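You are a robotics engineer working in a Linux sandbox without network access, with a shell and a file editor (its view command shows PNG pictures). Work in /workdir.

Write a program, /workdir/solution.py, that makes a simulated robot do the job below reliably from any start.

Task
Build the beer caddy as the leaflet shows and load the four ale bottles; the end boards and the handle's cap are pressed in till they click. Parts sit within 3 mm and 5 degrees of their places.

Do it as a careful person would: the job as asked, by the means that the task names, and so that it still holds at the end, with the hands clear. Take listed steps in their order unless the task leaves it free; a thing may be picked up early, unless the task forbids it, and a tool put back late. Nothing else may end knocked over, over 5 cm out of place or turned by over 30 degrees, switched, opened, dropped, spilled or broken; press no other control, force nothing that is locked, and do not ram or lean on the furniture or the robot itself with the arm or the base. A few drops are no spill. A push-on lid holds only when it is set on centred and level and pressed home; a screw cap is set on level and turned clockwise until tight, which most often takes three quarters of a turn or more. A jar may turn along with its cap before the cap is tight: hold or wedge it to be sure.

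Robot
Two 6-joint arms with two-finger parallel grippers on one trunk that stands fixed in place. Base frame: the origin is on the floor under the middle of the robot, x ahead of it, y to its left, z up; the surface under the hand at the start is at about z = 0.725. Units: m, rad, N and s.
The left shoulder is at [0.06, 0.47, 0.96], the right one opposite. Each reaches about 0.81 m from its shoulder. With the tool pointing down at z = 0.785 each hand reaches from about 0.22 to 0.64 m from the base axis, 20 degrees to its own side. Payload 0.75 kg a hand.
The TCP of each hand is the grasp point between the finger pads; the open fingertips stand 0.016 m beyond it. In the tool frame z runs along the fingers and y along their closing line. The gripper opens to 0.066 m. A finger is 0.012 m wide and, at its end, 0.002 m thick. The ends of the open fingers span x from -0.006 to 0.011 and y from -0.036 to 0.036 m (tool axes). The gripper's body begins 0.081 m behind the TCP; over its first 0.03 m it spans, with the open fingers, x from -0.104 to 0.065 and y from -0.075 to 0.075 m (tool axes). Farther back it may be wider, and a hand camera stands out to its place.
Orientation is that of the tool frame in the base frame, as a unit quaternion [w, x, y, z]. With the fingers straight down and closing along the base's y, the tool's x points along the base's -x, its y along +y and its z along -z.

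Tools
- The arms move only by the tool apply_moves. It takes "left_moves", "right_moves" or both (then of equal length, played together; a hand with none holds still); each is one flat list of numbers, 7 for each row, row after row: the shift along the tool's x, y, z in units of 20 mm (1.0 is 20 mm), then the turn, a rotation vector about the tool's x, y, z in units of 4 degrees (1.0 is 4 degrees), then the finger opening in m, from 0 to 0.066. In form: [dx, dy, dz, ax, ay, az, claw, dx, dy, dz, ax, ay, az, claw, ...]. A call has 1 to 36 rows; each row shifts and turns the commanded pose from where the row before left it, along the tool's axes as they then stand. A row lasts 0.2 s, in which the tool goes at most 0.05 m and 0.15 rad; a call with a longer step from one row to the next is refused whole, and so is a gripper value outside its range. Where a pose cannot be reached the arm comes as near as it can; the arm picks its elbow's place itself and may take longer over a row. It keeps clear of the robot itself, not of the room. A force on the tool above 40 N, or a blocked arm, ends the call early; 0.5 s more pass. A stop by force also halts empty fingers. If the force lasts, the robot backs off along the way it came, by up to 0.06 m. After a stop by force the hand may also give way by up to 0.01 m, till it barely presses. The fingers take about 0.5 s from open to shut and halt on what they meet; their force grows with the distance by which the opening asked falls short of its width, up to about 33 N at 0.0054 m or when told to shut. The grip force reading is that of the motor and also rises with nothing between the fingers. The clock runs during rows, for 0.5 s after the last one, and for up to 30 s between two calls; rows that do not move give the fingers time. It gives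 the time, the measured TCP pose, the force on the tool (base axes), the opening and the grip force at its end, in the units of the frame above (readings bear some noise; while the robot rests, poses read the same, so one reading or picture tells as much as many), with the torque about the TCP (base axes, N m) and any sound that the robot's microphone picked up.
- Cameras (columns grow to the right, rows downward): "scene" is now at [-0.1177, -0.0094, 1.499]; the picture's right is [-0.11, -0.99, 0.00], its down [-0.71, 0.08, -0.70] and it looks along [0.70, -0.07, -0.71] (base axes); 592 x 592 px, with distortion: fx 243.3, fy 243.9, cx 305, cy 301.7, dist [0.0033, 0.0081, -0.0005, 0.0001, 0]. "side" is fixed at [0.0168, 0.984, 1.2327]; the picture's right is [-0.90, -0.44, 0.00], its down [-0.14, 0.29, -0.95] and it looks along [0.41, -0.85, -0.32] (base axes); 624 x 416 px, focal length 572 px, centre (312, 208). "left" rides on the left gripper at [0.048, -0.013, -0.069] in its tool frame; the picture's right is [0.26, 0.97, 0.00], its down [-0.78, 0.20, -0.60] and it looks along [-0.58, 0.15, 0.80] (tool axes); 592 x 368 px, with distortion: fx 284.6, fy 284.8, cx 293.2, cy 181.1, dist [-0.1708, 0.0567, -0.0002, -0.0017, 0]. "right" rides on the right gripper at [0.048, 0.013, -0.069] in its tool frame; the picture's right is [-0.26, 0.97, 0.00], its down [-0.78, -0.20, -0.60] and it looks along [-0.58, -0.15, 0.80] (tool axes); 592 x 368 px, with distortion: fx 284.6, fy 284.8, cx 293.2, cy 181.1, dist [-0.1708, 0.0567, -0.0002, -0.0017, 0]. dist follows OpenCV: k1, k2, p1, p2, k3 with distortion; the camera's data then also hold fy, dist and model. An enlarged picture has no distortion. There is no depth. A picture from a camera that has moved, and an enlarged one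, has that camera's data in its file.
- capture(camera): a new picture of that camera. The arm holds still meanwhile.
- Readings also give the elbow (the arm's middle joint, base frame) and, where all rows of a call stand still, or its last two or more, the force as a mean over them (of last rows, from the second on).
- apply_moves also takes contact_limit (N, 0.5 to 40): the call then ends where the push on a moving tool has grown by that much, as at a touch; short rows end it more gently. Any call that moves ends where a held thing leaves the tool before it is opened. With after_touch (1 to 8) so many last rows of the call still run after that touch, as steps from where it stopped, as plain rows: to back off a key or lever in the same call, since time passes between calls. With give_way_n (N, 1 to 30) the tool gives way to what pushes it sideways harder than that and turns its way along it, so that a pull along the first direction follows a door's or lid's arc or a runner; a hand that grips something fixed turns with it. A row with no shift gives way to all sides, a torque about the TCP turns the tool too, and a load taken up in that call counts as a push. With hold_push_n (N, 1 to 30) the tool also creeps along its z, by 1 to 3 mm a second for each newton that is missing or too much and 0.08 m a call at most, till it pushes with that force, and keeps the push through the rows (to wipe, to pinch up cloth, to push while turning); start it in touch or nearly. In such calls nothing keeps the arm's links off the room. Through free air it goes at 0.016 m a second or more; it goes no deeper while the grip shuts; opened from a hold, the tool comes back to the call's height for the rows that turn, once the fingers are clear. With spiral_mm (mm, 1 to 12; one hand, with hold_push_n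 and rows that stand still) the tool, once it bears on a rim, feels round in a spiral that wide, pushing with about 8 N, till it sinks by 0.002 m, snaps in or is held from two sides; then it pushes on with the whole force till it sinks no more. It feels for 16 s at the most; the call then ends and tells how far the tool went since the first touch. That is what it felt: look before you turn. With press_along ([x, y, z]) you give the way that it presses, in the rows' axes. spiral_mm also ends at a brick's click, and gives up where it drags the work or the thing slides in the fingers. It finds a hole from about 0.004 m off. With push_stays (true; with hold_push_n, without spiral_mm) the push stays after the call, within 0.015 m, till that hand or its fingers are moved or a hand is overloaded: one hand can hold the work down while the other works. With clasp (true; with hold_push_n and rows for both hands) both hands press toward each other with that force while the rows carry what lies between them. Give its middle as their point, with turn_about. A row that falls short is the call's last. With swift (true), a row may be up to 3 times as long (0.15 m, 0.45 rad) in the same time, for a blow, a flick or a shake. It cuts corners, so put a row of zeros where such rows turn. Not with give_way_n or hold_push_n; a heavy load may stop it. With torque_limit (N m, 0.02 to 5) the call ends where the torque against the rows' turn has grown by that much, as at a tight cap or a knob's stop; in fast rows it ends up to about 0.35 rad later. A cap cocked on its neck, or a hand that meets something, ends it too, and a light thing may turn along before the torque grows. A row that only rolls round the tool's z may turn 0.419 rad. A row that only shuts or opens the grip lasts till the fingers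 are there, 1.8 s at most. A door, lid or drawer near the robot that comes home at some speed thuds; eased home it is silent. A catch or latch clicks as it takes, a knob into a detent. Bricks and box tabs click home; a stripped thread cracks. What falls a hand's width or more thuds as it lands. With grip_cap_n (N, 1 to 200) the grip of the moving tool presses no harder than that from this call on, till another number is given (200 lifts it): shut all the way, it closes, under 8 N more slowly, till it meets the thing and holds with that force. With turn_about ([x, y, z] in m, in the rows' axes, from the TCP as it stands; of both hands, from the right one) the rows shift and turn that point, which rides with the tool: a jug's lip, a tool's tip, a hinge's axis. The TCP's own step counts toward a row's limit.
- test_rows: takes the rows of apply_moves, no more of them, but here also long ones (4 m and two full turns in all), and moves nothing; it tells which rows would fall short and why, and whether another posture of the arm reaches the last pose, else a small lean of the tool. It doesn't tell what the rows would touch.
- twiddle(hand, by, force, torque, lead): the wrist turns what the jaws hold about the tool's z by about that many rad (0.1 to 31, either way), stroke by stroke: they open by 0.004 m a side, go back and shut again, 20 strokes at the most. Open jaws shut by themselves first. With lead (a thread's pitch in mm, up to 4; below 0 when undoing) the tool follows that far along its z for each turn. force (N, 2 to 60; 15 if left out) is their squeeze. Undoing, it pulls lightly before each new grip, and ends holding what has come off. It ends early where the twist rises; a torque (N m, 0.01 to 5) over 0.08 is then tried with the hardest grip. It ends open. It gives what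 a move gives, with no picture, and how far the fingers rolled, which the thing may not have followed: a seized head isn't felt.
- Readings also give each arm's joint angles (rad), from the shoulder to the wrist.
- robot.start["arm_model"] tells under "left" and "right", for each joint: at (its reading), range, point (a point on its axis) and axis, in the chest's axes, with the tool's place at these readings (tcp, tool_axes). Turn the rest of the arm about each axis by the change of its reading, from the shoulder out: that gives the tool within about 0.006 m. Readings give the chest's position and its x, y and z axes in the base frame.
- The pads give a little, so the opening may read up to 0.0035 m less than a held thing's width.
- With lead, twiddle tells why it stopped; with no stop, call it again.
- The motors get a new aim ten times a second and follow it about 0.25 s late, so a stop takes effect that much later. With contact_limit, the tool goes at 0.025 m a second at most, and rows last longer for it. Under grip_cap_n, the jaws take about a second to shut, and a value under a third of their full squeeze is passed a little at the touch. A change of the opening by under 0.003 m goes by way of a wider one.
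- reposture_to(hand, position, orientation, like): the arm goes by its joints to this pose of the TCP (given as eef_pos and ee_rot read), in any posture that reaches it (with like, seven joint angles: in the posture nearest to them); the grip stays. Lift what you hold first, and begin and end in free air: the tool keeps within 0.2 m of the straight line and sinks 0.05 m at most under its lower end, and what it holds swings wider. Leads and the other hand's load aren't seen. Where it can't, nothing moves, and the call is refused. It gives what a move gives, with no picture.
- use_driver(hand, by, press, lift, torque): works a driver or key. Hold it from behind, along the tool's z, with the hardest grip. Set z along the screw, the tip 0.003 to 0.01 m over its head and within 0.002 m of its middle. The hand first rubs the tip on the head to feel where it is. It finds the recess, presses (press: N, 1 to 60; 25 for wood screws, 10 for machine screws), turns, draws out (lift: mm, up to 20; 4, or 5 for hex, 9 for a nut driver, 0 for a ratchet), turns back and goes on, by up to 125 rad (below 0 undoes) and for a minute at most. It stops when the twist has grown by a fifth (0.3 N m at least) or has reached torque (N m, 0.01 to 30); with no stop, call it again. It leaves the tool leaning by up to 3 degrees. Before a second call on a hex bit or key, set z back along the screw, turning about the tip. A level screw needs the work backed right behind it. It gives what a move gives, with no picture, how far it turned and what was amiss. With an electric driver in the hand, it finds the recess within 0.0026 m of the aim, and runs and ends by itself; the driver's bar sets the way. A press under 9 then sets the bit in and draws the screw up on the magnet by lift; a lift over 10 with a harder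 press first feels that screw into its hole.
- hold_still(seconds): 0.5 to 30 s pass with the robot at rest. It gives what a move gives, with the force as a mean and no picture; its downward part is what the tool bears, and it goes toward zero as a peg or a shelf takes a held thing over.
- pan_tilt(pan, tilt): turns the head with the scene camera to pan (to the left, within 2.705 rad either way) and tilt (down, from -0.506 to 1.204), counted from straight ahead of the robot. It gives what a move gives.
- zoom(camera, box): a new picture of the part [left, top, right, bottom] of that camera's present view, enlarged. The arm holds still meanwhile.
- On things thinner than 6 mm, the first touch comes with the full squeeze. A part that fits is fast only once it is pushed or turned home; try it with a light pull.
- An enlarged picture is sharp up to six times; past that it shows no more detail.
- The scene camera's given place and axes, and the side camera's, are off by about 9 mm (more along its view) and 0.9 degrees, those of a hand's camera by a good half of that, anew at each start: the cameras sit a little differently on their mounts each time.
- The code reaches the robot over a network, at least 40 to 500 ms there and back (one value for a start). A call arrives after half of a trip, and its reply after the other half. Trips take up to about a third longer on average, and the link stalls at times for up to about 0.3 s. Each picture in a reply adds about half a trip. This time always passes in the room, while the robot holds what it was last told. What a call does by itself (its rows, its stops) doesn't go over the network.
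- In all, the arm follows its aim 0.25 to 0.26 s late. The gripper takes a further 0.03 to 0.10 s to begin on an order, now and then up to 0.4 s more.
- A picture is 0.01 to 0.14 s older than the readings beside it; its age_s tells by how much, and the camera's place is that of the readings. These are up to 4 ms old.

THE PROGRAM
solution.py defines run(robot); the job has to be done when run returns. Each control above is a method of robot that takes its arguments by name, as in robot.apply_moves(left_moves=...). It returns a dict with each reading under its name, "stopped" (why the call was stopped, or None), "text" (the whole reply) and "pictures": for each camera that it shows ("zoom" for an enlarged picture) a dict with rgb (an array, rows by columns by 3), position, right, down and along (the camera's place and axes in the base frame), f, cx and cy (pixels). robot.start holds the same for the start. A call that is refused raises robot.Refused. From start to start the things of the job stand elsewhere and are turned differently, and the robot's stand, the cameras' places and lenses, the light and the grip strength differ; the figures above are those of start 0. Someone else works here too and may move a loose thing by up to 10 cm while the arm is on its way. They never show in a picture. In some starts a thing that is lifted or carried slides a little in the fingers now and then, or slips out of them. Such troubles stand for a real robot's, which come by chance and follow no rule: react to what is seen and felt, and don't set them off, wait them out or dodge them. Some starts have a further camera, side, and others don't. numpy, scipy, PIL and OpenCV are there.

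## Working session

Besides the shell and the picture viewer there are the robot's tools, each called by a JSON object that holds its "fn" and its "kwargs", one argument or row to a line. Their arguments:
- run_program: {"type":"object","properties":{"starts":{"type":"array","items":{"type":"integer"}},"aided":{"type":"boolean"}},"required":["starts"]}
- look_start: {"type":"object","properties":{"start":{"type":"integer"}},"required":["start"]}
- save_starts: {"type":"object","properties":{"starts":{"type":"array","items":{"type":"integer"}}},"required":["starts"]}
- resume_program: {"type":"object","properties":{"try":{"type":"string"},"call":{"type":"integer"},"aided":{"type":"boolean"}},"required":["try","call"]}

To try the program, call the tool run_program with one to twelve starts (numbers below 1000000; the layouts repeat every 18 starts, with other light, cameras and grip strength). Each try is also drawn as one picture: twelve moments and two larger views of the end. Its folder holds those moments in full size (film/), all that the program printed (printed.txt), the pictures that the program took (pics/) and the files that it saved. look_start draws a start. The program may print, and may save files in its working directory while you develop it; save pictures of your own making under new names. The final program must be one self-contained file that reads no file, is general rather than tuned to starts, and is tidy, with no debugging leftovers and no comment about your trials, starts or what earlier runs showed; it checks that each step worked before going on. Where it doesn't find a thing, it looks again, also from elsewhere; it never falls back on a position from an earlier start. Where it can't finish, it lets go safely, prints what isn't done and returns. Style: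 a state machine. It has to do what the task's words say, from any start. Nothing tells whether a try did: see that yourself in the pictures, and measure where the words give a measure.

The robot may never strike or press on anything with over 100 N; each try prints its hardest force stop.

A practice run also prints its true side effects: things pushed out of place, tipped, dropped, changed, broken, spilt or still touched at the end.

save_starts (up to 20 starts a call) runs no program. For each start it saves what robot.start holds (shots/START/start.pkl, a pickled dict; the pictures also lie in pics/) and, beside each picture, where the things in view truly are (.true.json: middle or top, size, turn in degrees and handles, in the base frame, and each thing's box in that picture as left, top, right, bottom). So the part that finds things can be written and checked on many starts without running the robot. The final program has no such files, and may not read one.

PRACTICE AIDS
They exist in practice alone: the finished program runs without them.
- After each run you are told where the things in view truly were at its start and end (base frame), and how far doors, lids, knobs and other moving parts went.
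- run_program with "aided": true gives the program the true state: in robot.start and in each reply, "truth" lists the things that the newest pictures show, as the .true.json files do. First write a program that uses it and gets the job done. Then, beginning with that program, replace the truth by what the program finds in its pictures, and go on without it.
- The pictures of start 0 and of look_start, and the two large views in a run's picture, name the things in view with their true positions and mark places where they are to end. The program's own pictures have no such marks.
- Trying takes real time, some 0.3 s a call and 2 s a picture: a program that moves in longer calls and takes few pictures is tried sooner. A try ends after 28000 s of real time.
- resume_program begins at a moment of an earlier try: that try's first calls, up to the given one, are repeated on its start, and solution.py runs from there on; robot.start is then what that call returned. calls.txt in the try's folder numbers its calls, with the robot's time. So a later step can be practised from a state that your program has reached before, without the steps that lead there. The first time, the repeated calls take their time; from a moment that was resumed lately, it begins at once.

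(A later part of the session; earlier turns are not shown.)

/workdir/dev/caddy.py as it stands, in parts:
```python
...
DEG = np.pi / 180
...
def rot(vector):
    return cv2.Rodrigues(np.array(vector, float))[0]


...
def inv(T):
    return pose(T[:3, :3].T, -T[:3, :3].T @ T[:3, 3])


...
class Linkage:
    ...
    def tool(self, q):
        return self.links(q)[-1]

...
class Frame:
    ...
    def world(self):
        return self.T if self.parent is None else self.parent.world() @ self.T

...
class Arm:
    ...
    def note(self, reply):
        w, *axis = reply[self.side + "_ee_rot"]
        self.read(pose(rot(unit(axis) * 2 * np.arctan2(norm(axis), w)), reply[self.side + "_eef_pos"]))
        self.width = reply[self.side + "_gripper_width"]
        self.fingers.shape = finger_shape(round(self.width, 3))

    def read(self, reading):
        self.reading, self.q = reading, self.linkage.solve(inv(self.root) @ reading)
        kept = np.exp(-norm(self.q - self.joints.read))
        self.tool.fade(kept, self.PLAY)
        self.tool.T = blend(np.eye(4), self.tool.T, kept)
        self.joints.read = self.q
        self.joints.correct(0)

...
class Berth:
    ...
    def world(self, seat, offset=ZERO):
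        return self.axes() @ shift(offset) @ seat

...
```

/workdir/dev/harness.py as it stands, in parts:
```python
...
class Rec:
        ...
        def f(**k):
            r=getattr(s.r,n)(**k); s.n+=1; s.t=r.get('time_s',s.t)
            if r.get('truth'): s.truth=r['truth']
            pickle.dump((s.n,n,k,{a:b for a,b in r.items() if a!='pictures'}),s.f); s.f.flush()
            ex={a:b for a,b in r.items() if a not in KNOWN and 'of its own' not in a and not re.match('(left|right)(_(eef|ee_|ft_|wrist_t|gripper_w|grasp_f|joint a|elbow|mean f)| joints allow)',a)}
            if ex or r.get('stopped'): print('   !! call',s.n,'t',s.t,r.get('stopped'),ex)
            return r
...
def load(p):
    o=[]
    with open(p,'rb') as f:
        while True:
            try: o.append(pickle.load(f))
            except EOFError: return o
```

```bash
cd /workdir; cat src/e_belief.py src/h_search.py
```

```text
# ---------------------------------------------------------------- what is believed to be where

class Belief:
    """The joint covariance of the errors of all frames."""

    def __init__(self):
        self.frames, self.cov = [], np.zeros((0, 0))
        self.random = np.random.default_rng(0)

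    def correct(self, error):
        for member in self.frames:
            member.correct(error[member.states])

    def save(self):
        return self.cov.copy(), [member.save() for member in self.frames]

    def restore(self, saved):
        self.cov = saved[0].copy()
        for member, own in zip(self.frames, saved[1]):
            member.restore(own)

    def fit(self, picture, parts, hulls, least):
        """Fits the parts' edges to the picture; keeps the result if that share of them is met."""
        before, fit = self.save(), Fit(self, picture, parts, hulls)
        share = fit.run()
        if share is not None and share >= least:
            self.cov = self.cov - fit.gain
        else:
            self.restore(before)
        return share


class Frame:
    """A pose on a parent frame (None: the room), with six error states in the belief."""

    measurable = np.ones(6)

    def __init__(self, belief, parent, T, spread):
        self.belief, self.states = belief, slice(len(belief.cov), len(belief.cov) + 6)
        belief.frames.append(self)
        belief.cov = np.pad(belief.cov, (0, 6))
        self.gain = np.eye(6)
        self.reset(parent, T, spread)

    def reset(self, parent, T, spread):
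        self.parent, self.T = parent, T
        self.fade(0, spread)

    def fade(self, kept, spread):
        cov = self.belief.cov
        cov[self.states] *= kept
        cov[:, self.states] *= kept
        self.loosen(spread * np.sqrt(1 - kept ** 2))

    def loosen(self, spread, about=np.eye(4)):
        """Allows for a motion of the given spread, in the axes of a frame placed on this one."""
        motion = self.measurable[:, None] * adjoint(about) * spread
        self.belief.cov[self.states, self.states] += motion @ motion.T

    def world(self):
        return self.T if self.parent is None else self.parent.world() @ self.T

    def seen_from(self, other):
        return self.world() if other is None else inv(other.world()) @ self.world()

    def jacobian(self, other=None):
        """How this frame moves, in its own axes and against the other one, with the error states."""
        if self.parent is None:
            J = np.zeros((6, len(self.belief.cov)))
        else:
            J = adjoint(inv(self.T)) @ self.parent.jacobian()
        J[:, self.states] += self.gain
        return J if other is None else J - adjoint(other.seen_from(self)) @ other.jacobian()

    def doubt(self, other=None, about=np.eye(4)):
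        J = adjoint(inv(about)) @ self.jacobian(other)
        return np.sqrt(np.abs(np.diag(J @ self.belief.cov @ J.T)))

    def attach(self, parent):
        change = np.eye(len(self.belief.cov))
        change[self.states] = self.jacobian(parent)
        self.belief.cov = change @ self.belief.cov @ change.T
        self.parent, self.T = parent, self.seen_from(parent)

    def pin(self, other, T, spread, about=np.eye(4)):
        """Takes it as measured, within spread, that this frame stands at T on the other one."""
        lever, cov = adjoint(inv(about)), self.belief.cov
        J = lever @ self.jacobian(other)
        gain = np.linalg.solve(J @ cov @ J.T + np.diag(spread ** 2), J @ cov).T
        self.belief.correct(gain @ twist_of(inv(self.seen_from(other) @ about) @ T @ about))
        cov = cov - gain @ J @ cov
        self.belief.cov = (cov + cov.T) / 2

    def correct(self, error):
        self.T = self.T @ nudge(error)

    def save(self):
        return self.T

    def restore(self, saved):
        self.T = saved


class Joints(Frame):
    """The end of a linkage; its error states are the offsets of the joints' readings."""

    def __init__(self, belief, parent, linkage, spread):
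        super().__init__(belief, parent, np.eye(4), spread)
        self.linkage, self.read, self.offsets = linkage, np.zeros(6), np.zeros(6)

    def correct(self, error):
        self.restore(self.offsets + error)

    def save(self):
        return self.offsets

    def restore(self, saved):
        self.offsets = saved
        self.T, self.gain = self.linkage.tool(self.read + saved), self.linkage.jacobian(self.read + saved)


class Part(Frame):
    def __init__(self, belief, name, shape, parent=None, T=np.eye(4), spread=np.zeros(6)):
        super().__init__(belief, parent, T, spread)
        self.name, self.shape = name, shape
        if len(SYMMETRIES.get(name, ())) > 2:
            self.measurable = np.array([1, 1, 1, 1, 1, 0])

    def relabel(self, T):
        """Of the frames that describe the part equally well, takes the one nearest to T."""
        now = self.world()
        spin = min(SYMMETRIES[self.name], key=lambda spin: angle_between(now @ spin, T))
        change = np.eye(len(self.belief.cov))
        change[self.states, self.states] = adjoint(inv(spin))
        self.T, self.belief.cov = self.T @ spin, change @ self.belief.cov @ change.T

    def tilt(self):
        return np.arccos(np.clip(self.world()[2, 2], -1, 1))

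    def pin_upright(self, spread, about):
        """Takes it that the part hangs about plumb from a frame placed on it."""
        now = self.world()
        plumb = turn(np.cross(now[:3, 2], Z), (now @ about)[:3, 3]) @ now
        self.pin(None, plumb, np.array([1, 1, 1, spread, spread, 1]), about)

    def hulls(self):
        return placed(self.shape.hulls, self.world())

    def corners(self):
        return apply(self.world(), self.shape.corners)

    def middle(self):
        return apply(self.world(), self.shape.middle())


class Camera(Frame):
    def __init__(self, belief, name, picture, parent, T, spread):
        super().__init__(belief, parent, T, spread)
        self.name, self.lens, self.bulge = name, Lens(picture, 2), picture.get("dist", [0, 0])[:2]

    def box(self, points, border):
        """The part of the view that shows the points with a border round them."""
        lens, seen = self.lens, apply(inv(self.world()), points)
        depth = np.maximum(seen[:, 2:], 0.05)
        flat = np.clip(seen[:, :2] / depth, -1.2, 1.2)
        square = (flat ** 2).sum(1, keepdims=True)
        pixels = lens.f * flat * (1 + square * (self.bulge[0] + square * self.bulge[1])) + lens.centre
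        pixels = np.clip(pixels, 0, lens.size)
        scale = lens.f / np.median(depth)
        half = np.maximum(np.ptp(pixels, axis=0) / 2 + border * scale + 10, [0.06 * scale, 0.038 * scale])
        middle = (pixels.min(0) + pixels.max(0)) / 2
        return [int(edge / 2) for edge in np.clip([middle - half, middle + half], 0, lens.size).ravel()]


class Fit:
    """One update of the belief: a random search within its doubt, then robust least squares."""

    FEWEST = 14

    def __init__(self, belief, picture, parts, hulls):
        self.belief, self.picture, self.parts, self.hulls = belief, picture, parts, hulls
        J = self.jacobian()
        values, vectors = np.linalg.eigh(J @ belief.cov @ J.T)
        self.basis = belief.cov @ J.T @ vectors[:, values > 1e-12] / np.sqrt(values[values > 1e-12])
        self.moved = np.zeros(self.basis.shape[1])
        self.outline = self.gain = None

    def jacobian(self):
        return np.vstack([part.jacobian(self.picture.camera) for part in self.parts])

    def poses(self):
        return [part.seen_from(self.picture.camera) for part in self.parts]

    def trace(self):
        self.outline = Outline(self.picture, [part.shape for part in self.parts], self.poses(), self.hulls())
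        return len(self.outline) >= self.FEWEST

    def step(self, by):
        self.moved += by
        self.belief.correct(self.basis @ by)
        self.outline.move(self.poses())

    def search(self, widest):
        """Anneals a swarm of guesses, up to widest pixels off, on the distances to the picture's edges."""
        random, outline = self.belief.random, self.outline
        some = random.permutation(len(outline))[:220]
        flow = outline.flow[some].reshape(2 * len(some), -1) @ self.jacobian() @ self.basis
        _, sizes, ways = np.linalg.svd(flow / np.sqrt(len(some)), full_matrices=False)
        sizes, ways = sizes[sizes > 0.7][:9], ways[sizes > 0.7][:9]
        reach = np.minimum(sizes, widest)
        if norm(reach) < 2:
            return
        flow, pixels = np.float32(ways @ flow.T), np.float32(outline.pixels[some])
        count = int(np.clip(60 * np.prod(np.maximum(reach / 3, 1)), 600, 40000))
        swarm = random.normal(size=(count, len(ways))) * 1.3 * reach / sizes
        for level in 12 * 0.72 ** np.arange(7):
            if level > 2 * norm(reach):
                continue
            for used, kept in ((45, 1500), (220, int(10 * level))):
                if len(swarm) > kept:
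                    shifts = (np.float32(swarm) @ flow[:, :2 * used]).reshape(len(swarm), -1, 2)
                    distance = self.picture.edge_distance(pixels[:used] + shifts, outline.normals[some[:used]])
                    surprise = ((swarm + ways @ self.moved) ** 2).sum(1)
                    swarm = swarm[np.argsort(np.minimum(distance / level, 1).mean(1) + 0.003 * surprise)[:kept]]
            best, young = swarm[0], np.repeat(swarm, 1200 // len(swarm), 0)
            swarm = np.vstack([swarm, young + random.normal(size=young.shape) / np.hypot(1.5, 2.5 * sizes / level)])
        self.step(best @ ways)

    def run(self):
        """The share of the visible edges that the picture bears out; None if too few are in view."""
        for widest in (np.inf, 4):
            if self.trace():
                self.search(widest)
        if not self.trace():
            return None
        outline, prior = self.outline, np.eye(len(self.moved))
        for spread in (2.5, 1.8, 1.3, 1.0, 1.0):
            offsets, strength = self.picture.match(outline.pixels, outline.normals, spread)
            motion, step = self.jacobian() @ self.basis, 0 * self.moved
            for _ in range(3):
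                misses = offsets - outline.slope @ motion @ step
                weights = strength * outline.apart / (1 + (misses / (0.8 * spread)) ** 2) ** 2
                normal, pull = outline.information(weights, offsets)
                after = np.linalg.inv(prior + motion.T @ normal @ motion)
                step = after @ (motion.T @ pull - self.moved)
            self.step(step)
        self.gain = self.basis @ (prior - (after + after.T) / 2) @ self.basis.T
        self.met = np.minimum(3 * strength, 1) * (np.abs(misses) < np.hypot(0.9, 0.4 * MM * outline.scale))
        by_chance = 0.3 * norm(self.moved) / np.sqrt(len(outline))
        return np.average(self.met, weights=outline.length * outline.apart + 1e-6) - by_chance


# ---------------------------------------------------------------- finding things

def grid(xs, ys, zs):
    return np.array(list(itertools.product(xs, ys, zs))) * MM


def circle(radius, z):
    return turns(10)[:, :3, 0] * radius * MM + z * MM * Z


# Colours against the bench's, as the logarithms of red over green, green over blue and brightness, with their spreads.
COLOURS = dict(wood=((0, -0.02, -0.08), (0.08, 0.1, 0.4)), brown=((0, -0.21, -0.4), (0.08, 0.08, 0.27)),
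               green=((-0.38, -0.23, -0.7), (0.19, 0.12, 0.5)), red=((0.7, -0.26, -0.38), (0.42, 0.18, 0.55)),
               glass=((-0.06, -0.26, -0.65), (0.14, 0.13, 0.42)), grey=((-0.24, -0.36, -0.05), (0.09, 0.11, 0.4)))

# Points of each thing that show a colour, or (False) don't.
PATCHES = dict(
    brink=[("wood", True, grid((6, 14), range(-220, 221, 20), [0])),
           ("wood", False, grid((-6, -14, -30), range(-220, 221, 20), [0]))],
    base=[("brown", True, grid(range(-84, 85, 56), range(-87, 88, 58), [20])),
          ("brown", False, np.vstack([grid((-112, 112), (-70, 0, 70), [10]), grid((-70, 0, 70), (-116, 116), [10])]))],
    rack=[("grey", True, grid((-118, -67, -18, 28, 77, 118), (-88, -65, 65, 88), [8]))],
    board=[("wood", True, np.vstack([grid((-60, 0, 60), [0], (30, 90)), grid([0], [0], (130, 165, 202))]))],
    slat=[("green", True, np.vstack([grid([0], range(-96, 97, 32), (4, 36)), grid([0], (-96, 96), (15, 25))])),
          ("green", False, np.vstack([grid([0], range(-90, 91, 45), (-12, 52)), grid([0], (-106, 106), (10, 30))]))],
    handle=[("brown", True, circle(9, -6)), ("wood", True, grid([0], [0], range(25, 190, 20)))],
    cap=[("brown", True, circle(6, 10)), ("wood", True, circle(25, 8))],
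    bottle=[("red", True, circle(4, 203)), ("glass", True, np.vstack([circle(20, 125), circle(4, 160)]))])

GOOD_COLOURS = dict(brink=0.6, base=0.3, rack=0.25, board=0.3, slat=0.4, handle=0.4, cap=0.45, bottle=0.5)

# The poses in which things stand on the bench, and the axes about which they tip when they fall.
RESTS = dict(brink=turns(1), base=turns(36)[:18], rack=turns(36), cap=turns(1), bottle=turns(1))
TIPPING = dict(board=X, slat=Y, handle=Z, cap=X, bottle=X)


class Colouring:
    """How well the pixels of a picture match each colour."""

    def __init__(self, picture, bench):
        self.picture, self.back = picture, inv(picture.camera.world())
        tints = np.dstack([-np.diff(picture.log), picture.log.mean(2)])
        shown = tints[self.cells(bench)]
        tints -= np.median(shown[shown[:, 1] >= np.percentile(shown[:, 1], 70)], 0)
        self.matches = {name: np.pad(1 / (1 + (((tints - mean) / spread) ** 2).sum(2)[1:-1, 1:-1] ** 2), 1,
                                     constant_values=0.2) for name, (mean, spread) in COLOURS.items()}

    def cells(self, points):
        pixels = np.rint(np.clip(self.picture.project(apply(self.back, points)), 0, self.picture.size - 1)).astype(int)
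        return pixels[..., 1], pixels[..., 0]

    def scores(self, members, poses):
        """How well the colours bear out that the first member, with the others on it, has each pose."""
        shares = []
        for member in members:
            for colour, shown, points in PATCHES[member.name]:
                points = apply_each(poses, apply(member.seen_from(members[0]), points))
                share = self.matches[colour][self.cells(points)].mean(1)
                shares.append(share if shown else (1 - share) ** 2)
        return np.prod(shares, 0) ** (1 / len(shares))

    def edge_scores(self, shape, poses, within):
        """How well the picture's edges follow the shape's in each of some poses that are turned alike."""
        picture, seen = self.picture, self.back @ poses
        eye = inv(seen[0])[:3, 3]
        points, tangents, features, facing = shape.samples(eye, 3 + len(shape.edges) // 300)
        pixels, ahead = (picture.project(apply_each(seen, (points + step * tangents)[facing])) for step in (0, MM))
        misses = picture.edge_distance(pixels, (ahead - pixels)[..., ::-1] * [-1, 1]) * norm(eye) / picture.f
        inside = (np.abs(pixels - picture.size / 2) < picture.size / 2).all(2)
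        weights = (features[facing] == features[facing, None]).sum(1) ** -0.5
        return np.where(inside, np.maximum(1 - misses / within, 0), 0.2) @ weights / (weights.sum() + 1e-9)


class Search:
    """Looks for things of a kind anywhere on the bench: colours suggest places, and the edges have to bear them out."""

    SPOTS = grid(range(190, 690, 6), range(-480, 480, 6), [BENCH_Z / MM])
    OVERLOOKED, TALLEST, BORDER, ROUGHNESS = 0.3, 0.21, 0, (7, 5)

    def __init__(self, scene, parts, near=None, hints=()):
        self.scene, self.parts, self.hints, self.odds = scene, parts, hints, np.ones(len(self.SPOTS))
        self.near, self.views = near, []
        scene.lost += [part for part in parts if part not in scene.lost]
        if near is not None:
            self.odds = 0.05 + np.exp(-(self.distances(near) / 0.13) ** 4)
        self.odds *= self.SPOTS[:, 0] > scene.room[0, 3]
        self.unseen = self.odds * (self.taken().gaps(np.c_[self.SPOTS + 0.005 * Z, 0 * self.odds]) > 0)

    def distances(self, points):
        return cdist(self.SPOTS[:, :2], np.atleast_2d(points)[:, :2]).min(1)

    def taken(self):
        hulls = [hull for part in self.scene.known() for hull in part.hulls()]
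        return Obstacles(placed(SHELF.hulls, self.scene.room) + hulls)

    def missing(self):
        return [part for part in self.parts if part in self.scene.lost]

    def run(self, cameras):
        """Tries these cameras from where they are, then the free hands' cameras from one place after another."""
        for camera in itertools.chain(cameras, self.round_trip()):
            sought = self.missing()
            self.scan(camera)
            for part in sought:
                if part not in self.scene.lost and not self.scene.confirm(part):
                    self.scene.lost.append(part)
                    self.odds[self.distances(part.middle()) < 0.02] *= 1e-3
            if not self.missing():
                return
        raise Setback(f"a {self.parts[0].name} isn't found")

    def sample_at(self, spot):
        return shift(spot)

    def round_trip(self):
        """Takes a hand's camera to the stretch of bench that is most worth a look, again and again."""
        scene, some, tried = self.scene, self.SPOTS[::23], []
        for _ in range(8):
            focus = some[(np.exp(-(cdist(some, some) / 0.14) ** 2) @ self.unseen[::23]).argmax()]
            arm, probe = scene.free_arm(focus), self.missing()[0]
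            probe.T, arm.claw = self.sample_at(focus), OPEN
            self.unseen[self.distances(focus) < 0.15] *= 0.7
            scene.other(arm).retire()
            arm.travel(scene.vantage(arm, [probe], distances=(0.3, 0.48), heights=(45, 88), unlike=tried[-2:]))
            tried.append(arm.q)
            yield arm.camera

    def scan(self, camera):
        scene, size = self.scene, np.ptp(self.parts[0].shape.corners, axis=0)
        shown, back, blinds = self.unseen > 0.1 * self.unseen.max(), inv(camera.world()), scene.blinds(camera)
        layers = self.SPOTS + 0.01 * Z, self.SPOTS + min(size[2], self.TALLEST) * Z
        for layer in layers:
            seen = apply(back, layer[shown])
            shown[shown] = camera.lens.shows(seen) & ~hidden(blinds, ZERO, seen)
            if shown.sum() < 100:
                return
        picture = scene.snap(camera, np.vstack([layer[shown] for layer in layers]), size.max() / 2 + self.BORDER)
        self.views.append(Colouring(picture, self.SPOTS[shown]))
        self.unseen[shown] *= self.OVERLOOKED
        while self.missing() and self.spot(self.missing()[0]):
            pass

    def guesses(self, colouring, members):
        """The free poses that the colours suggest, each with its score; the best first."""
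        rests, balls = RESTS[members[0].name], members[0].shape.balls
        scores = np.array([colouring.scores(members, poses_of(rest[:3, :3], self.SPOTS)) for rest in rests])
        scores *= self.odds ** 0.05
        least, taken = GOOD_COLOURS[members[0].name], self.taken()
        while scores.max() > least:
            rest, spot = np.unravel_index(scores.argmax(), scores.shape)
            T, score = shift(self.SPOTS[spot]) @ rests[rest], scores.max()
            alike = [angle_between(T, other) < 25 * DEG for other in rests]
            scores[np.ix_(alike, np.abs(self.SPOTS - self.SPOTS[spot]).max(1) < 0.02)] = 0
            if not len(balls) or taken.gaps(moved(balls, T)).min() > -6 * MM:
                least = max(least, 0.65 * score)
                yield T, score

    def likeliest(self, members):
        return [*((T, 1) for T in self.hints), *itertools.islice(self.guesses(self.views[-1], members), 8)]

    def spot(self, part):
        """Tells whether the part is in the last picture, and is still there in an enlarged one."""
        scene, picture, members = self.scene, self.views[-1].picture, self.scene.family(part)
        guesses = self.likeliest(members)
        twins = [other.middle() for other in scene.known() if other.name == part.name]
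        start, results = scene.belief.save(), []
        scene.lost.remove(part)
        for T, score in guesses:
            part.reset(None, T, spread_of(0.5, 0.2))
            scene.unsettle(part, *self.ROUGHNESS)
            share = scene.fit(picture, members, 0) or 0
            if share > GOOD_FIT[part.name] + 0.1 and all(norm(part.middle() - twin) > 0.03 for twin in twins):
                results.append((share + 0.5 * score, scene.belief.save()))
            scene.belief.restore(start)
        if results:
            scene.belief.restore(max(results, key=lambda result: result[0])[1])
            if scene.look(picture.camera, part).all():
                return True
        scene.belief.restore(start)
        scene.lost.append(part)
        return False


class Salvage(Search):
    """Looks for a part that may lie or lean anyhow: scattered guesses climb toward what the last pictures show."""

    OVERLOOKED, TALLEST, BORDER, ROUGHNESS = 0.8, 0.05, 0.12, (3, 3)

    def sample_at(self, spot):
        return pose(self.hints[-1][:3, :3], spot + 0.04 * Z) @ shift(-self.parts[0].shape.middle())

    def scattered(self, part):
        """Poses about the way that the part has come, all toppled in one random way."""
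        random, middle = self.scene.belief.random, part.shape.middle()
        before = self.hints[random.choice((0, -1))] @ random.choice(SYMMETRIES[part.name])
        R = (rot(random.normal(size=3) * (4, 4, random.choice((6, 20, 80))) * DEG) @ before[:3, :3]
             @ rot(min(random.uniform(0, 150), 90) * DEG * TIPPING[part.name]))
        places = (random.choice(self.near, 150) + (R - before[:3, :3]) @ middle
                  + random.normal(size=(150, 3)) * random.choice((0.02, 0.04, 0.09), (150, 1)))
        places[:, 2] = BENCH_Z - ((part.shape.corners - middle) @ R[2]).min() + random.exponential(0.025, 150)
        return poses_of(R, places - R @ middle)

    def varied(self, part, T, by):
        random, middle = self.scene.belief.random, part.shape.middle()
        steps = random.normal(size=(100, 6)) * (random.uniform(size=(100, 6)) < 0.6) * np.linspace(0, by, 100)[:, None]
        return T @ poses_of(Rotation.from_rotvec(steps[:, 3:] * (10 + 15 * TIPPING[part.name])).as_matrix(),
                            middle + steps[:, :3]) @ shift(-middle)

    def best(self, part, poses, within):
        """The best of the poses and its score; one that runs through the bench or a twin doesn't count for much."""
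        scores = np.mean([view.edge_scores(part.shape, poses, within) + 0.4 * view.scores([part], poses)
                          for view in self.views[-3:]], 0)
        centres = apply_each(poses, part.shape.balls[:, :3])
        twins = [hull for other in self.scene.named(part.name) if other is not part for hull in other.hulls()]
        gaps = Obstacles(twins + placed(ROOM.hulls[:1], self.scene.room)).gaps(np.dstack([centres, 0 * centres[..., 0]]))
        scores -= 0.5 * (gaps < MM).mean(1)
        return poses[scores.argmax()], scores.max()

    def likeliest(self, members):
        part = members[0]
        if len(self.views) < 3:
            return []
        swarm = [(T, 2) for T in self.hints] + [self.best(part, self.scattered(part), 0.014) for _ in range(250)]
        for within in np.geomspace(0.014, 0.003, 10):
            swarm.sort(key=lambda guess: -guess[1])
            swarm = [self.best(part, self.varied(part, T, within), within) for T, _ in swarm[:int(0.67 * len(swarm)) + 1]]
        return sorted(swarm, key=lambda guess: -guess[1])[:3]
```

```bash
cd /workdir; grep -o "'heard': '[^']*'" runs/*/log.txt | awk -F"'" '{print $4}' | sort | uniq -c; grep "pop" runs/*/log.txt | cut -c1-150; awk 'length>120' dev/caddy.py | cut -c1-60; python3 -m pyflakes dev/caddy.py 2>&1 | head; cd dev; cat > a_.py <<'E'
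from harness import *
import glob
for d in sorted(glob.glob('/workdir/runs/045*')):
    L=load(d+'/log.pkl'); tr=[l[3]['truth'] for l in L if l[3].get('truth')]
    t=max(tr[-8:],key=len); B=[x for x in t if x['name']=='caddy base'][0]; R=rot(((B['yaw']+180)%180-90)*DEG*Z)
    print(d[-8:],[(x['name'][-6:],((R.T@(np.array(x['centre'])-B['centre']))*1e3).round().astype(int).tolist()) for x in t if x['name'].split()[-1] in('cap','handle','board') or 'handle' in x['name']])
E
python3 a_.py
```

```text
      1 crash
      2 pop
      1 pop, snap
     61 snap
      6 thud
      1 thud, thud
runs/033_start0/log.txt:   !! call 318 t 702.0 None {'heard': 'pop'}
runs/045_start100/log.txt:   !! call 441 t 978.9 None {'heard': 'pop, snap'}
runs/045_start99/log.txt:   !! call 403 t 937.3 None {'the right wrist leant on something, up to 16 N': '', 'heard': 'pop', 'hardest press of base, tr
           board_bevel=0, ten=39.6, tenh=13.7, bow=94.4, sh=
           rr=8, rl=180.6, tipr=5.1, tipl=193.8, hdr=14.85, 
        errors = [expected_error(camera, inv(camera.world())
        gaps = Obstacles(twins + placed(ROOM.hulls[:1], self
            swarm = [self.best(part, self.varied(part, T, wi
        poses = poses_of(axes, random.uniform((0.22, -0.06, 
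               ("board", pose(rot(np.pi / 2 * Z), (0.052, 0,
                self.transfer = next((option for option in o
        spots = apply(room, list(itertools.product(np.arange
python3.13: No module named pyflakes
start100 [('handle', [0, 0, 182]), (' board', [-1, -82, 102]), (' board', [0, 82, 102]), ('nd cap', [0, -100, 182])]
start102 [('handle', [0, 1, 182]), (' board', [1, -82, 102]), (' board', [-1, 82, 102]), ('nd cap', [0, -100, 182])]
start103 [('handle', [0, 1, 182]), (' board', [0, -82, 102]), (' board', [-1, 81, 102]), ('nd cap', [0, -99, 182]), (' board', [-39, 465, -8])]
_start99 [('handle', [0, 3, 182]), (' board', [0, -82, 102]), (' board', [1, 82, 102]), ('nd cap', [0, -97, 182])]
```

```bash
cd /workdir; grep -v "^      see\|^   fit" runs/045_start100/log.txt | grep -B9 -A8 "pop" | cut -c1-170; echo; grep -v "^      see\|^   fit" runs/033_start0/log.txt | grep -B7 -A6 "pop" | cut -c1-170; cd dev;  cat > a_.py <<'E'
from harness import *
L={l[0]:l for l in load('/workdir/runs/045_start100/log.pkl')}
for n in range(436,446):
    _,name,k,r=L[n]
    if name=='apply_moves': print(n,r['right_eef_pos'],r['right_ft_force'],r['left_ft_force'],r['right_gripper_width'],r.get('heard'))
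print([l for l in L[441][3]['text'].split('\n') if 'heard' in l or 'pop' in l])
E
python3 a_.py
```

```text
CARRY call 404 t 889 cpu 41 the handle's cap 
FIT call 406 t 898 cpu 41 the handle's cap 
  watch 410 off [ -0.7 -40.6   6.6] rot [ 1.7 -0.2  1.9] doubt [0.2 0.4 1. ] caddy [364.6   2.4] -0.5
  watch 415 off [  0.1 -22.2   0.7] rot [-10.6   0.   -0.8] doubt [0.1 0.2 0.2] caddy [364.6   2.4] -0.5
  watch 419 off [ -0.5 -22.4   0.4] rot [-13.6  -0.5  -1.9] doubt [0.1 0.2 0.2] caddy [364.6   2.4] -0.5
  watch 423 off [ -1.  -21.7   0.6] rot [-16.5  -0.2   0.2] doubt [0.3 0.5 0.8] caddy [364.6   2.5] -0.5
  watch 429 off [ -0.  -23.    0.3] rot [-8.9  0.2  1. ] doubt [0.1 0.2 0.2] caddy [364.6   2.5] -0.5
  hook 434 [0. 0. 2.] [-0. -0. -1.]
  watch 436 off [-2.3 -8.6  0.7] rot [ 4.  -0.1  6.3] doubt [0.4 0.2 0.4] caddy [364.5   1.6] -0.7
   !! call 441 t 978.9 None {'heard': 'pop, snap'}
RELEASE call 442 t 984 cpu 45 the handle's cap 
  grip right 443 0.048 -> 47.9
CHECK call 446 t 994 cpu 45 the handle's cap 
  seated? [ 2.8  6.4 -1.9  1.8 -0.6  0. ]
CHOOSE call 448 t 998 cpu 45 the handle's cap 
LOCATE call 448 t 998 cpu 45 the back left bottle 
PLAN call 452 t 1011 cpu 46 the back left bottle 
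GRASP call 452 t 1011 cpu 46 the back left bottle r[  0  -5 201] z[ 0.6  0.  -0.8][ 1.   0.2  2.  -0.9  0.7 -1.5]

RESULT hook [-0. -0. -1.] [[  2.6 193.4  -7.4]] [410.8 -45.9]
  watch 303 off [  3.5 193.9  -6.5] rot [ 8.5 -0.   0.9] doubt [0.2 0.4 0.2]
  watch 308 off [  3.6 193.2  -8. ] rot [ 2.5 -0.2  2.2] doubt [0.2 0.4 0.2]
RESULT hook [0. 0. 1.] [[  3.6 193.2  -8. ]] [411.6 -60.1]
  watch 312 off [  5.6 194.   -8.6] rot [ 2.4  1.6 -5.5] doubt [0.2 0.4 0.2]
  watch 317 off [  3.7 192.6  -7.2] rot [1.7 7.3 0.6] doubt [0.3 0.5 0.2]
RESULT hook [1. 0. 0.] [[  3.7 192.6  -7.2]] [410.9 -72.5]
   !! call 318 t 702.0 None {'heard': 'pop'}
  watch 321 off [  1.5 190.3  -4.3] rot [-6.2 -0.2  0. ] doubt [0.2 0.4 0.2]
  watch 326 off [  4.1 186.3  -2.7] rot [0.2 3.2 2.1] doubt [0.3 0.5 0.2]
RESULT hook [-0. -0. -1.] [[  4.1 186.3  -2.7]] [412.2 -74.8]
FIT: the caddy isn't seen where it was
RECOVER call 330 t 720 cpu 10 the handle 
GIVE_UP call 330 t 720 cpu 10 the handle 
437 [0.3578, -0.1203, 0.9111] [-1.1, -8.5, -0.7] [-0.3, 8.1, 1.0] 0.0282 None
438 [0.3573, -0.12, 0.9112] [0.2, -10.8, -1.1] [0.3, 10.0, 1.5] 0.0282 None
439 [0.3566, -0.1196, 0.9106] [-0.1, -17.5, 0.1] [1.0, 17.5, 2.0] 0.0282 None
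440 [0.3562, -0.119, 0.9109] [2.0, -21.1, -0.6] [0.3, 22.8, 1.5] 0.0282 None
441 [0.3548, -0.1178, 0.9111] [0.1, -27.5, -0.8] [2.3, 26.1, 1.4] 0.0278 pop, snap
442 [0.3556, -0.1198, 0.9109] [0.2, 0.6, -1.7] [-0.4, -0.9, -0.6] 0.0278 None
443 [0.3562, -0.1204, 0.9111] [0.8, 0.9, 0.0] [-0.4, 0.8, 0.2] 0.0479 None
444 [0.3393, -0.154, 0.9226] [0.9, 0.8, 0.0] [-0.2, 0.2, -0.4] 0.0479 None
445 [0.3393, -0.1541, 0.9227] [0.7, -0.1, -0.2] [0.0, 1.1, -0.8] 0.0479 None
['heard: pop, snap']
```

```bash
cd /workdir/dev; cat > capst.py <<'E'
from harness import *
import glob
for d in sum([sorted(glob.glob('/workdir/runs/%s*'%t)) for t in sys.argv[1:]],[]):
    txt=open(d+'/log.txt').read(); g=re.findall(r"GRASP call (\d+) .* the handle's cap",txt); f=re.findall(r"FIT call (\d+) .* the handle's cap",txt); r=re.findall(r"RELEASE call (\d+) .* the handle's cap",txt)
    if not r: continue
    L={l[0]:l for l in load(d+'/log.pkl')}; ld=lambda n:pickle.load(open(d+'/state_%s.pkl'%n,'rb'))
    G,F,R=ld(g[-1]),ld(f[-1]),ld(r[-1]); nominal=inv(G.transfer.holds[0].grip)
    e=lambda J:(np.cross(nominal[:3,2],J.transfer.part.T[:3,2])/DEG).round(1)
    a=R.scene.right; s=''; press=''
    for c in range(int(f[-1]),int(r[-1])+1):
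        if L[c][1]=='apply_moves':
            a.note(L[c][3]); ax=(inv(R.base.world())@a.tool.world()@nominal)[:3,2]
            if 'left_moves' in L[c][2] and 'right_moves' in L[c][2]: press+=' %.0f/%.0f(%.0f,%.0f)%s'%(-L[c][3]['right_ft_force'][1],L[c][3]['left_ft_force'][1],ax[2]/DEG,ax[0]/DEG,L[c][3].get('heard') or '')
            new=True
        else:
            t=[t for t in L[c][3].get('truth') or [] if t['name'].endswith('cap')]
            if t and new: s+=' %.0f'%(90-t[0]['tilt']-ax[2]/DEG); new=False
    print(d[-11:],'est',e(F),e(R),'true-nominal',s,'|',press)
E
python3 capst.py 041 042 044 045
```

```text
041_start62 est [ 1.1 -1.4  0. ] [  4.  -11.1   0. ] true-nominal  -0 -1 -0 0 0 |  3/3(3,-3) 5/5(-7,-3) 0/1(-0,-12) -0/1(-0,-12) 9/8(1,-12) 13/12(1,-12)snap 2/1(1,-12)
041_start70 est [-1.1 -2.1 -1.3] [ 0.6 -2.1  0.7] true-nominal  0 1 0 |  2/3(12,1) 0/4(2,1) 9/8(3,1)snap 1/0(2,1)
041_start74 est [0.7 3.8 0.2] [ 0.8 -1.1  0.3] true-nominal  -0 -0 0 -0 |  0/3(10,0) 0/2(0,0) 9/9(1,-1)snap 0/0(1,-1)
042_start76 est [-0.6  0.6 -0.2] [-0.8  0.7 -0.3] true-nominal  0 1 0 |  1/3(10,-0) 1/4(-0,-1) 11/10(-1,0)snap 2/1(-1,0)
042_start79 est [0.3 1.7 0.1] [ 2.5 -3.1  0.9] true-nominal  -0 -0 -1 |  -1/3(6,4) -0/4(-4,4) 9/9(3,-2)snap 0/1(3,-2)
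042_start86 est [-1.3 -2.8 -1.5] [0.9 0.8 1. ] true-nominal  -0 0 0 -0 |  2/4(12,3) 0/2(2,3) 8/9(-0,2) 11/10(-1,1)snap -1/1(-1,1)
042_start87 est [ 0.1 -2.1  0.1] [-0.6 -0.4 -0.7] true-nominal  0 0 -0 -0 |  2/2(10,-0) -0/3(0,-0) 8/8(1,-1)snap 2/1(1,-0)
044_start93 est [-1.1  1.  -0.7] [-1.9  8.4 -1.1] true-nominal  -0 -0 0 -0 |  1/1(2,-2) 5/3(-7,-2) 1/2(-9,-2) 7/10(-8,-3) 12/13(-8,-2)snap 2/2(-8,-2)
044_start96 est [-1.7  2.2 -0.3] [ 5.2 -8.   0.9] true-nominal  -1 -1 -0 |  -0/2(13,-2) -0/2(3,-2) 9/8(1,-10) 16/13(1,-10) 17/15(1,-10) 22/22(0,-10)snap 1/0(1,-10)
45_start100 est [-0.1  1.4  0. ] [ 5.8  2.3 -3.3] true-nominal  1 0 1 -0 0 0 |  1/3(3,-0) -0/3(-7,-0) 8/8(-3,-6) 11/10(-3,-6) 18/18(-3,-6) 21/23(-3,-6) 28/26(-3,-6)pop, snap -1/-1(-3,-6)
45_start102 est [-0.6  1.6  0.3] [-0.8  1.4  0.5] true-nominal  0 0 1 |  1/2(10,1) 1/3(0,1) 8/8(1,1) 12/13(2,1)snap 0/-0(1,1)
45_start103 est [0.5 2.  0.2] [-2.5  1.  -0.9] true-nominal  -0 0 -0 -0 |  1/2(6,2) 1/3(-4,2) 10/9(-3,0)snap -0/-0(-3,0)
045_start99 est [-0.3  0.7 -0.1] [2.9 4.3 1. ] true-nominal  -0 0 2 4 4 |  3/3(0,6) 6/4(-11,6) 2/0(-5,3) 2/2(-5,3) 9/6(-6,2) 13/10(-5,2) 16/15(-5,2)snap -0/-0(-5,3)
```

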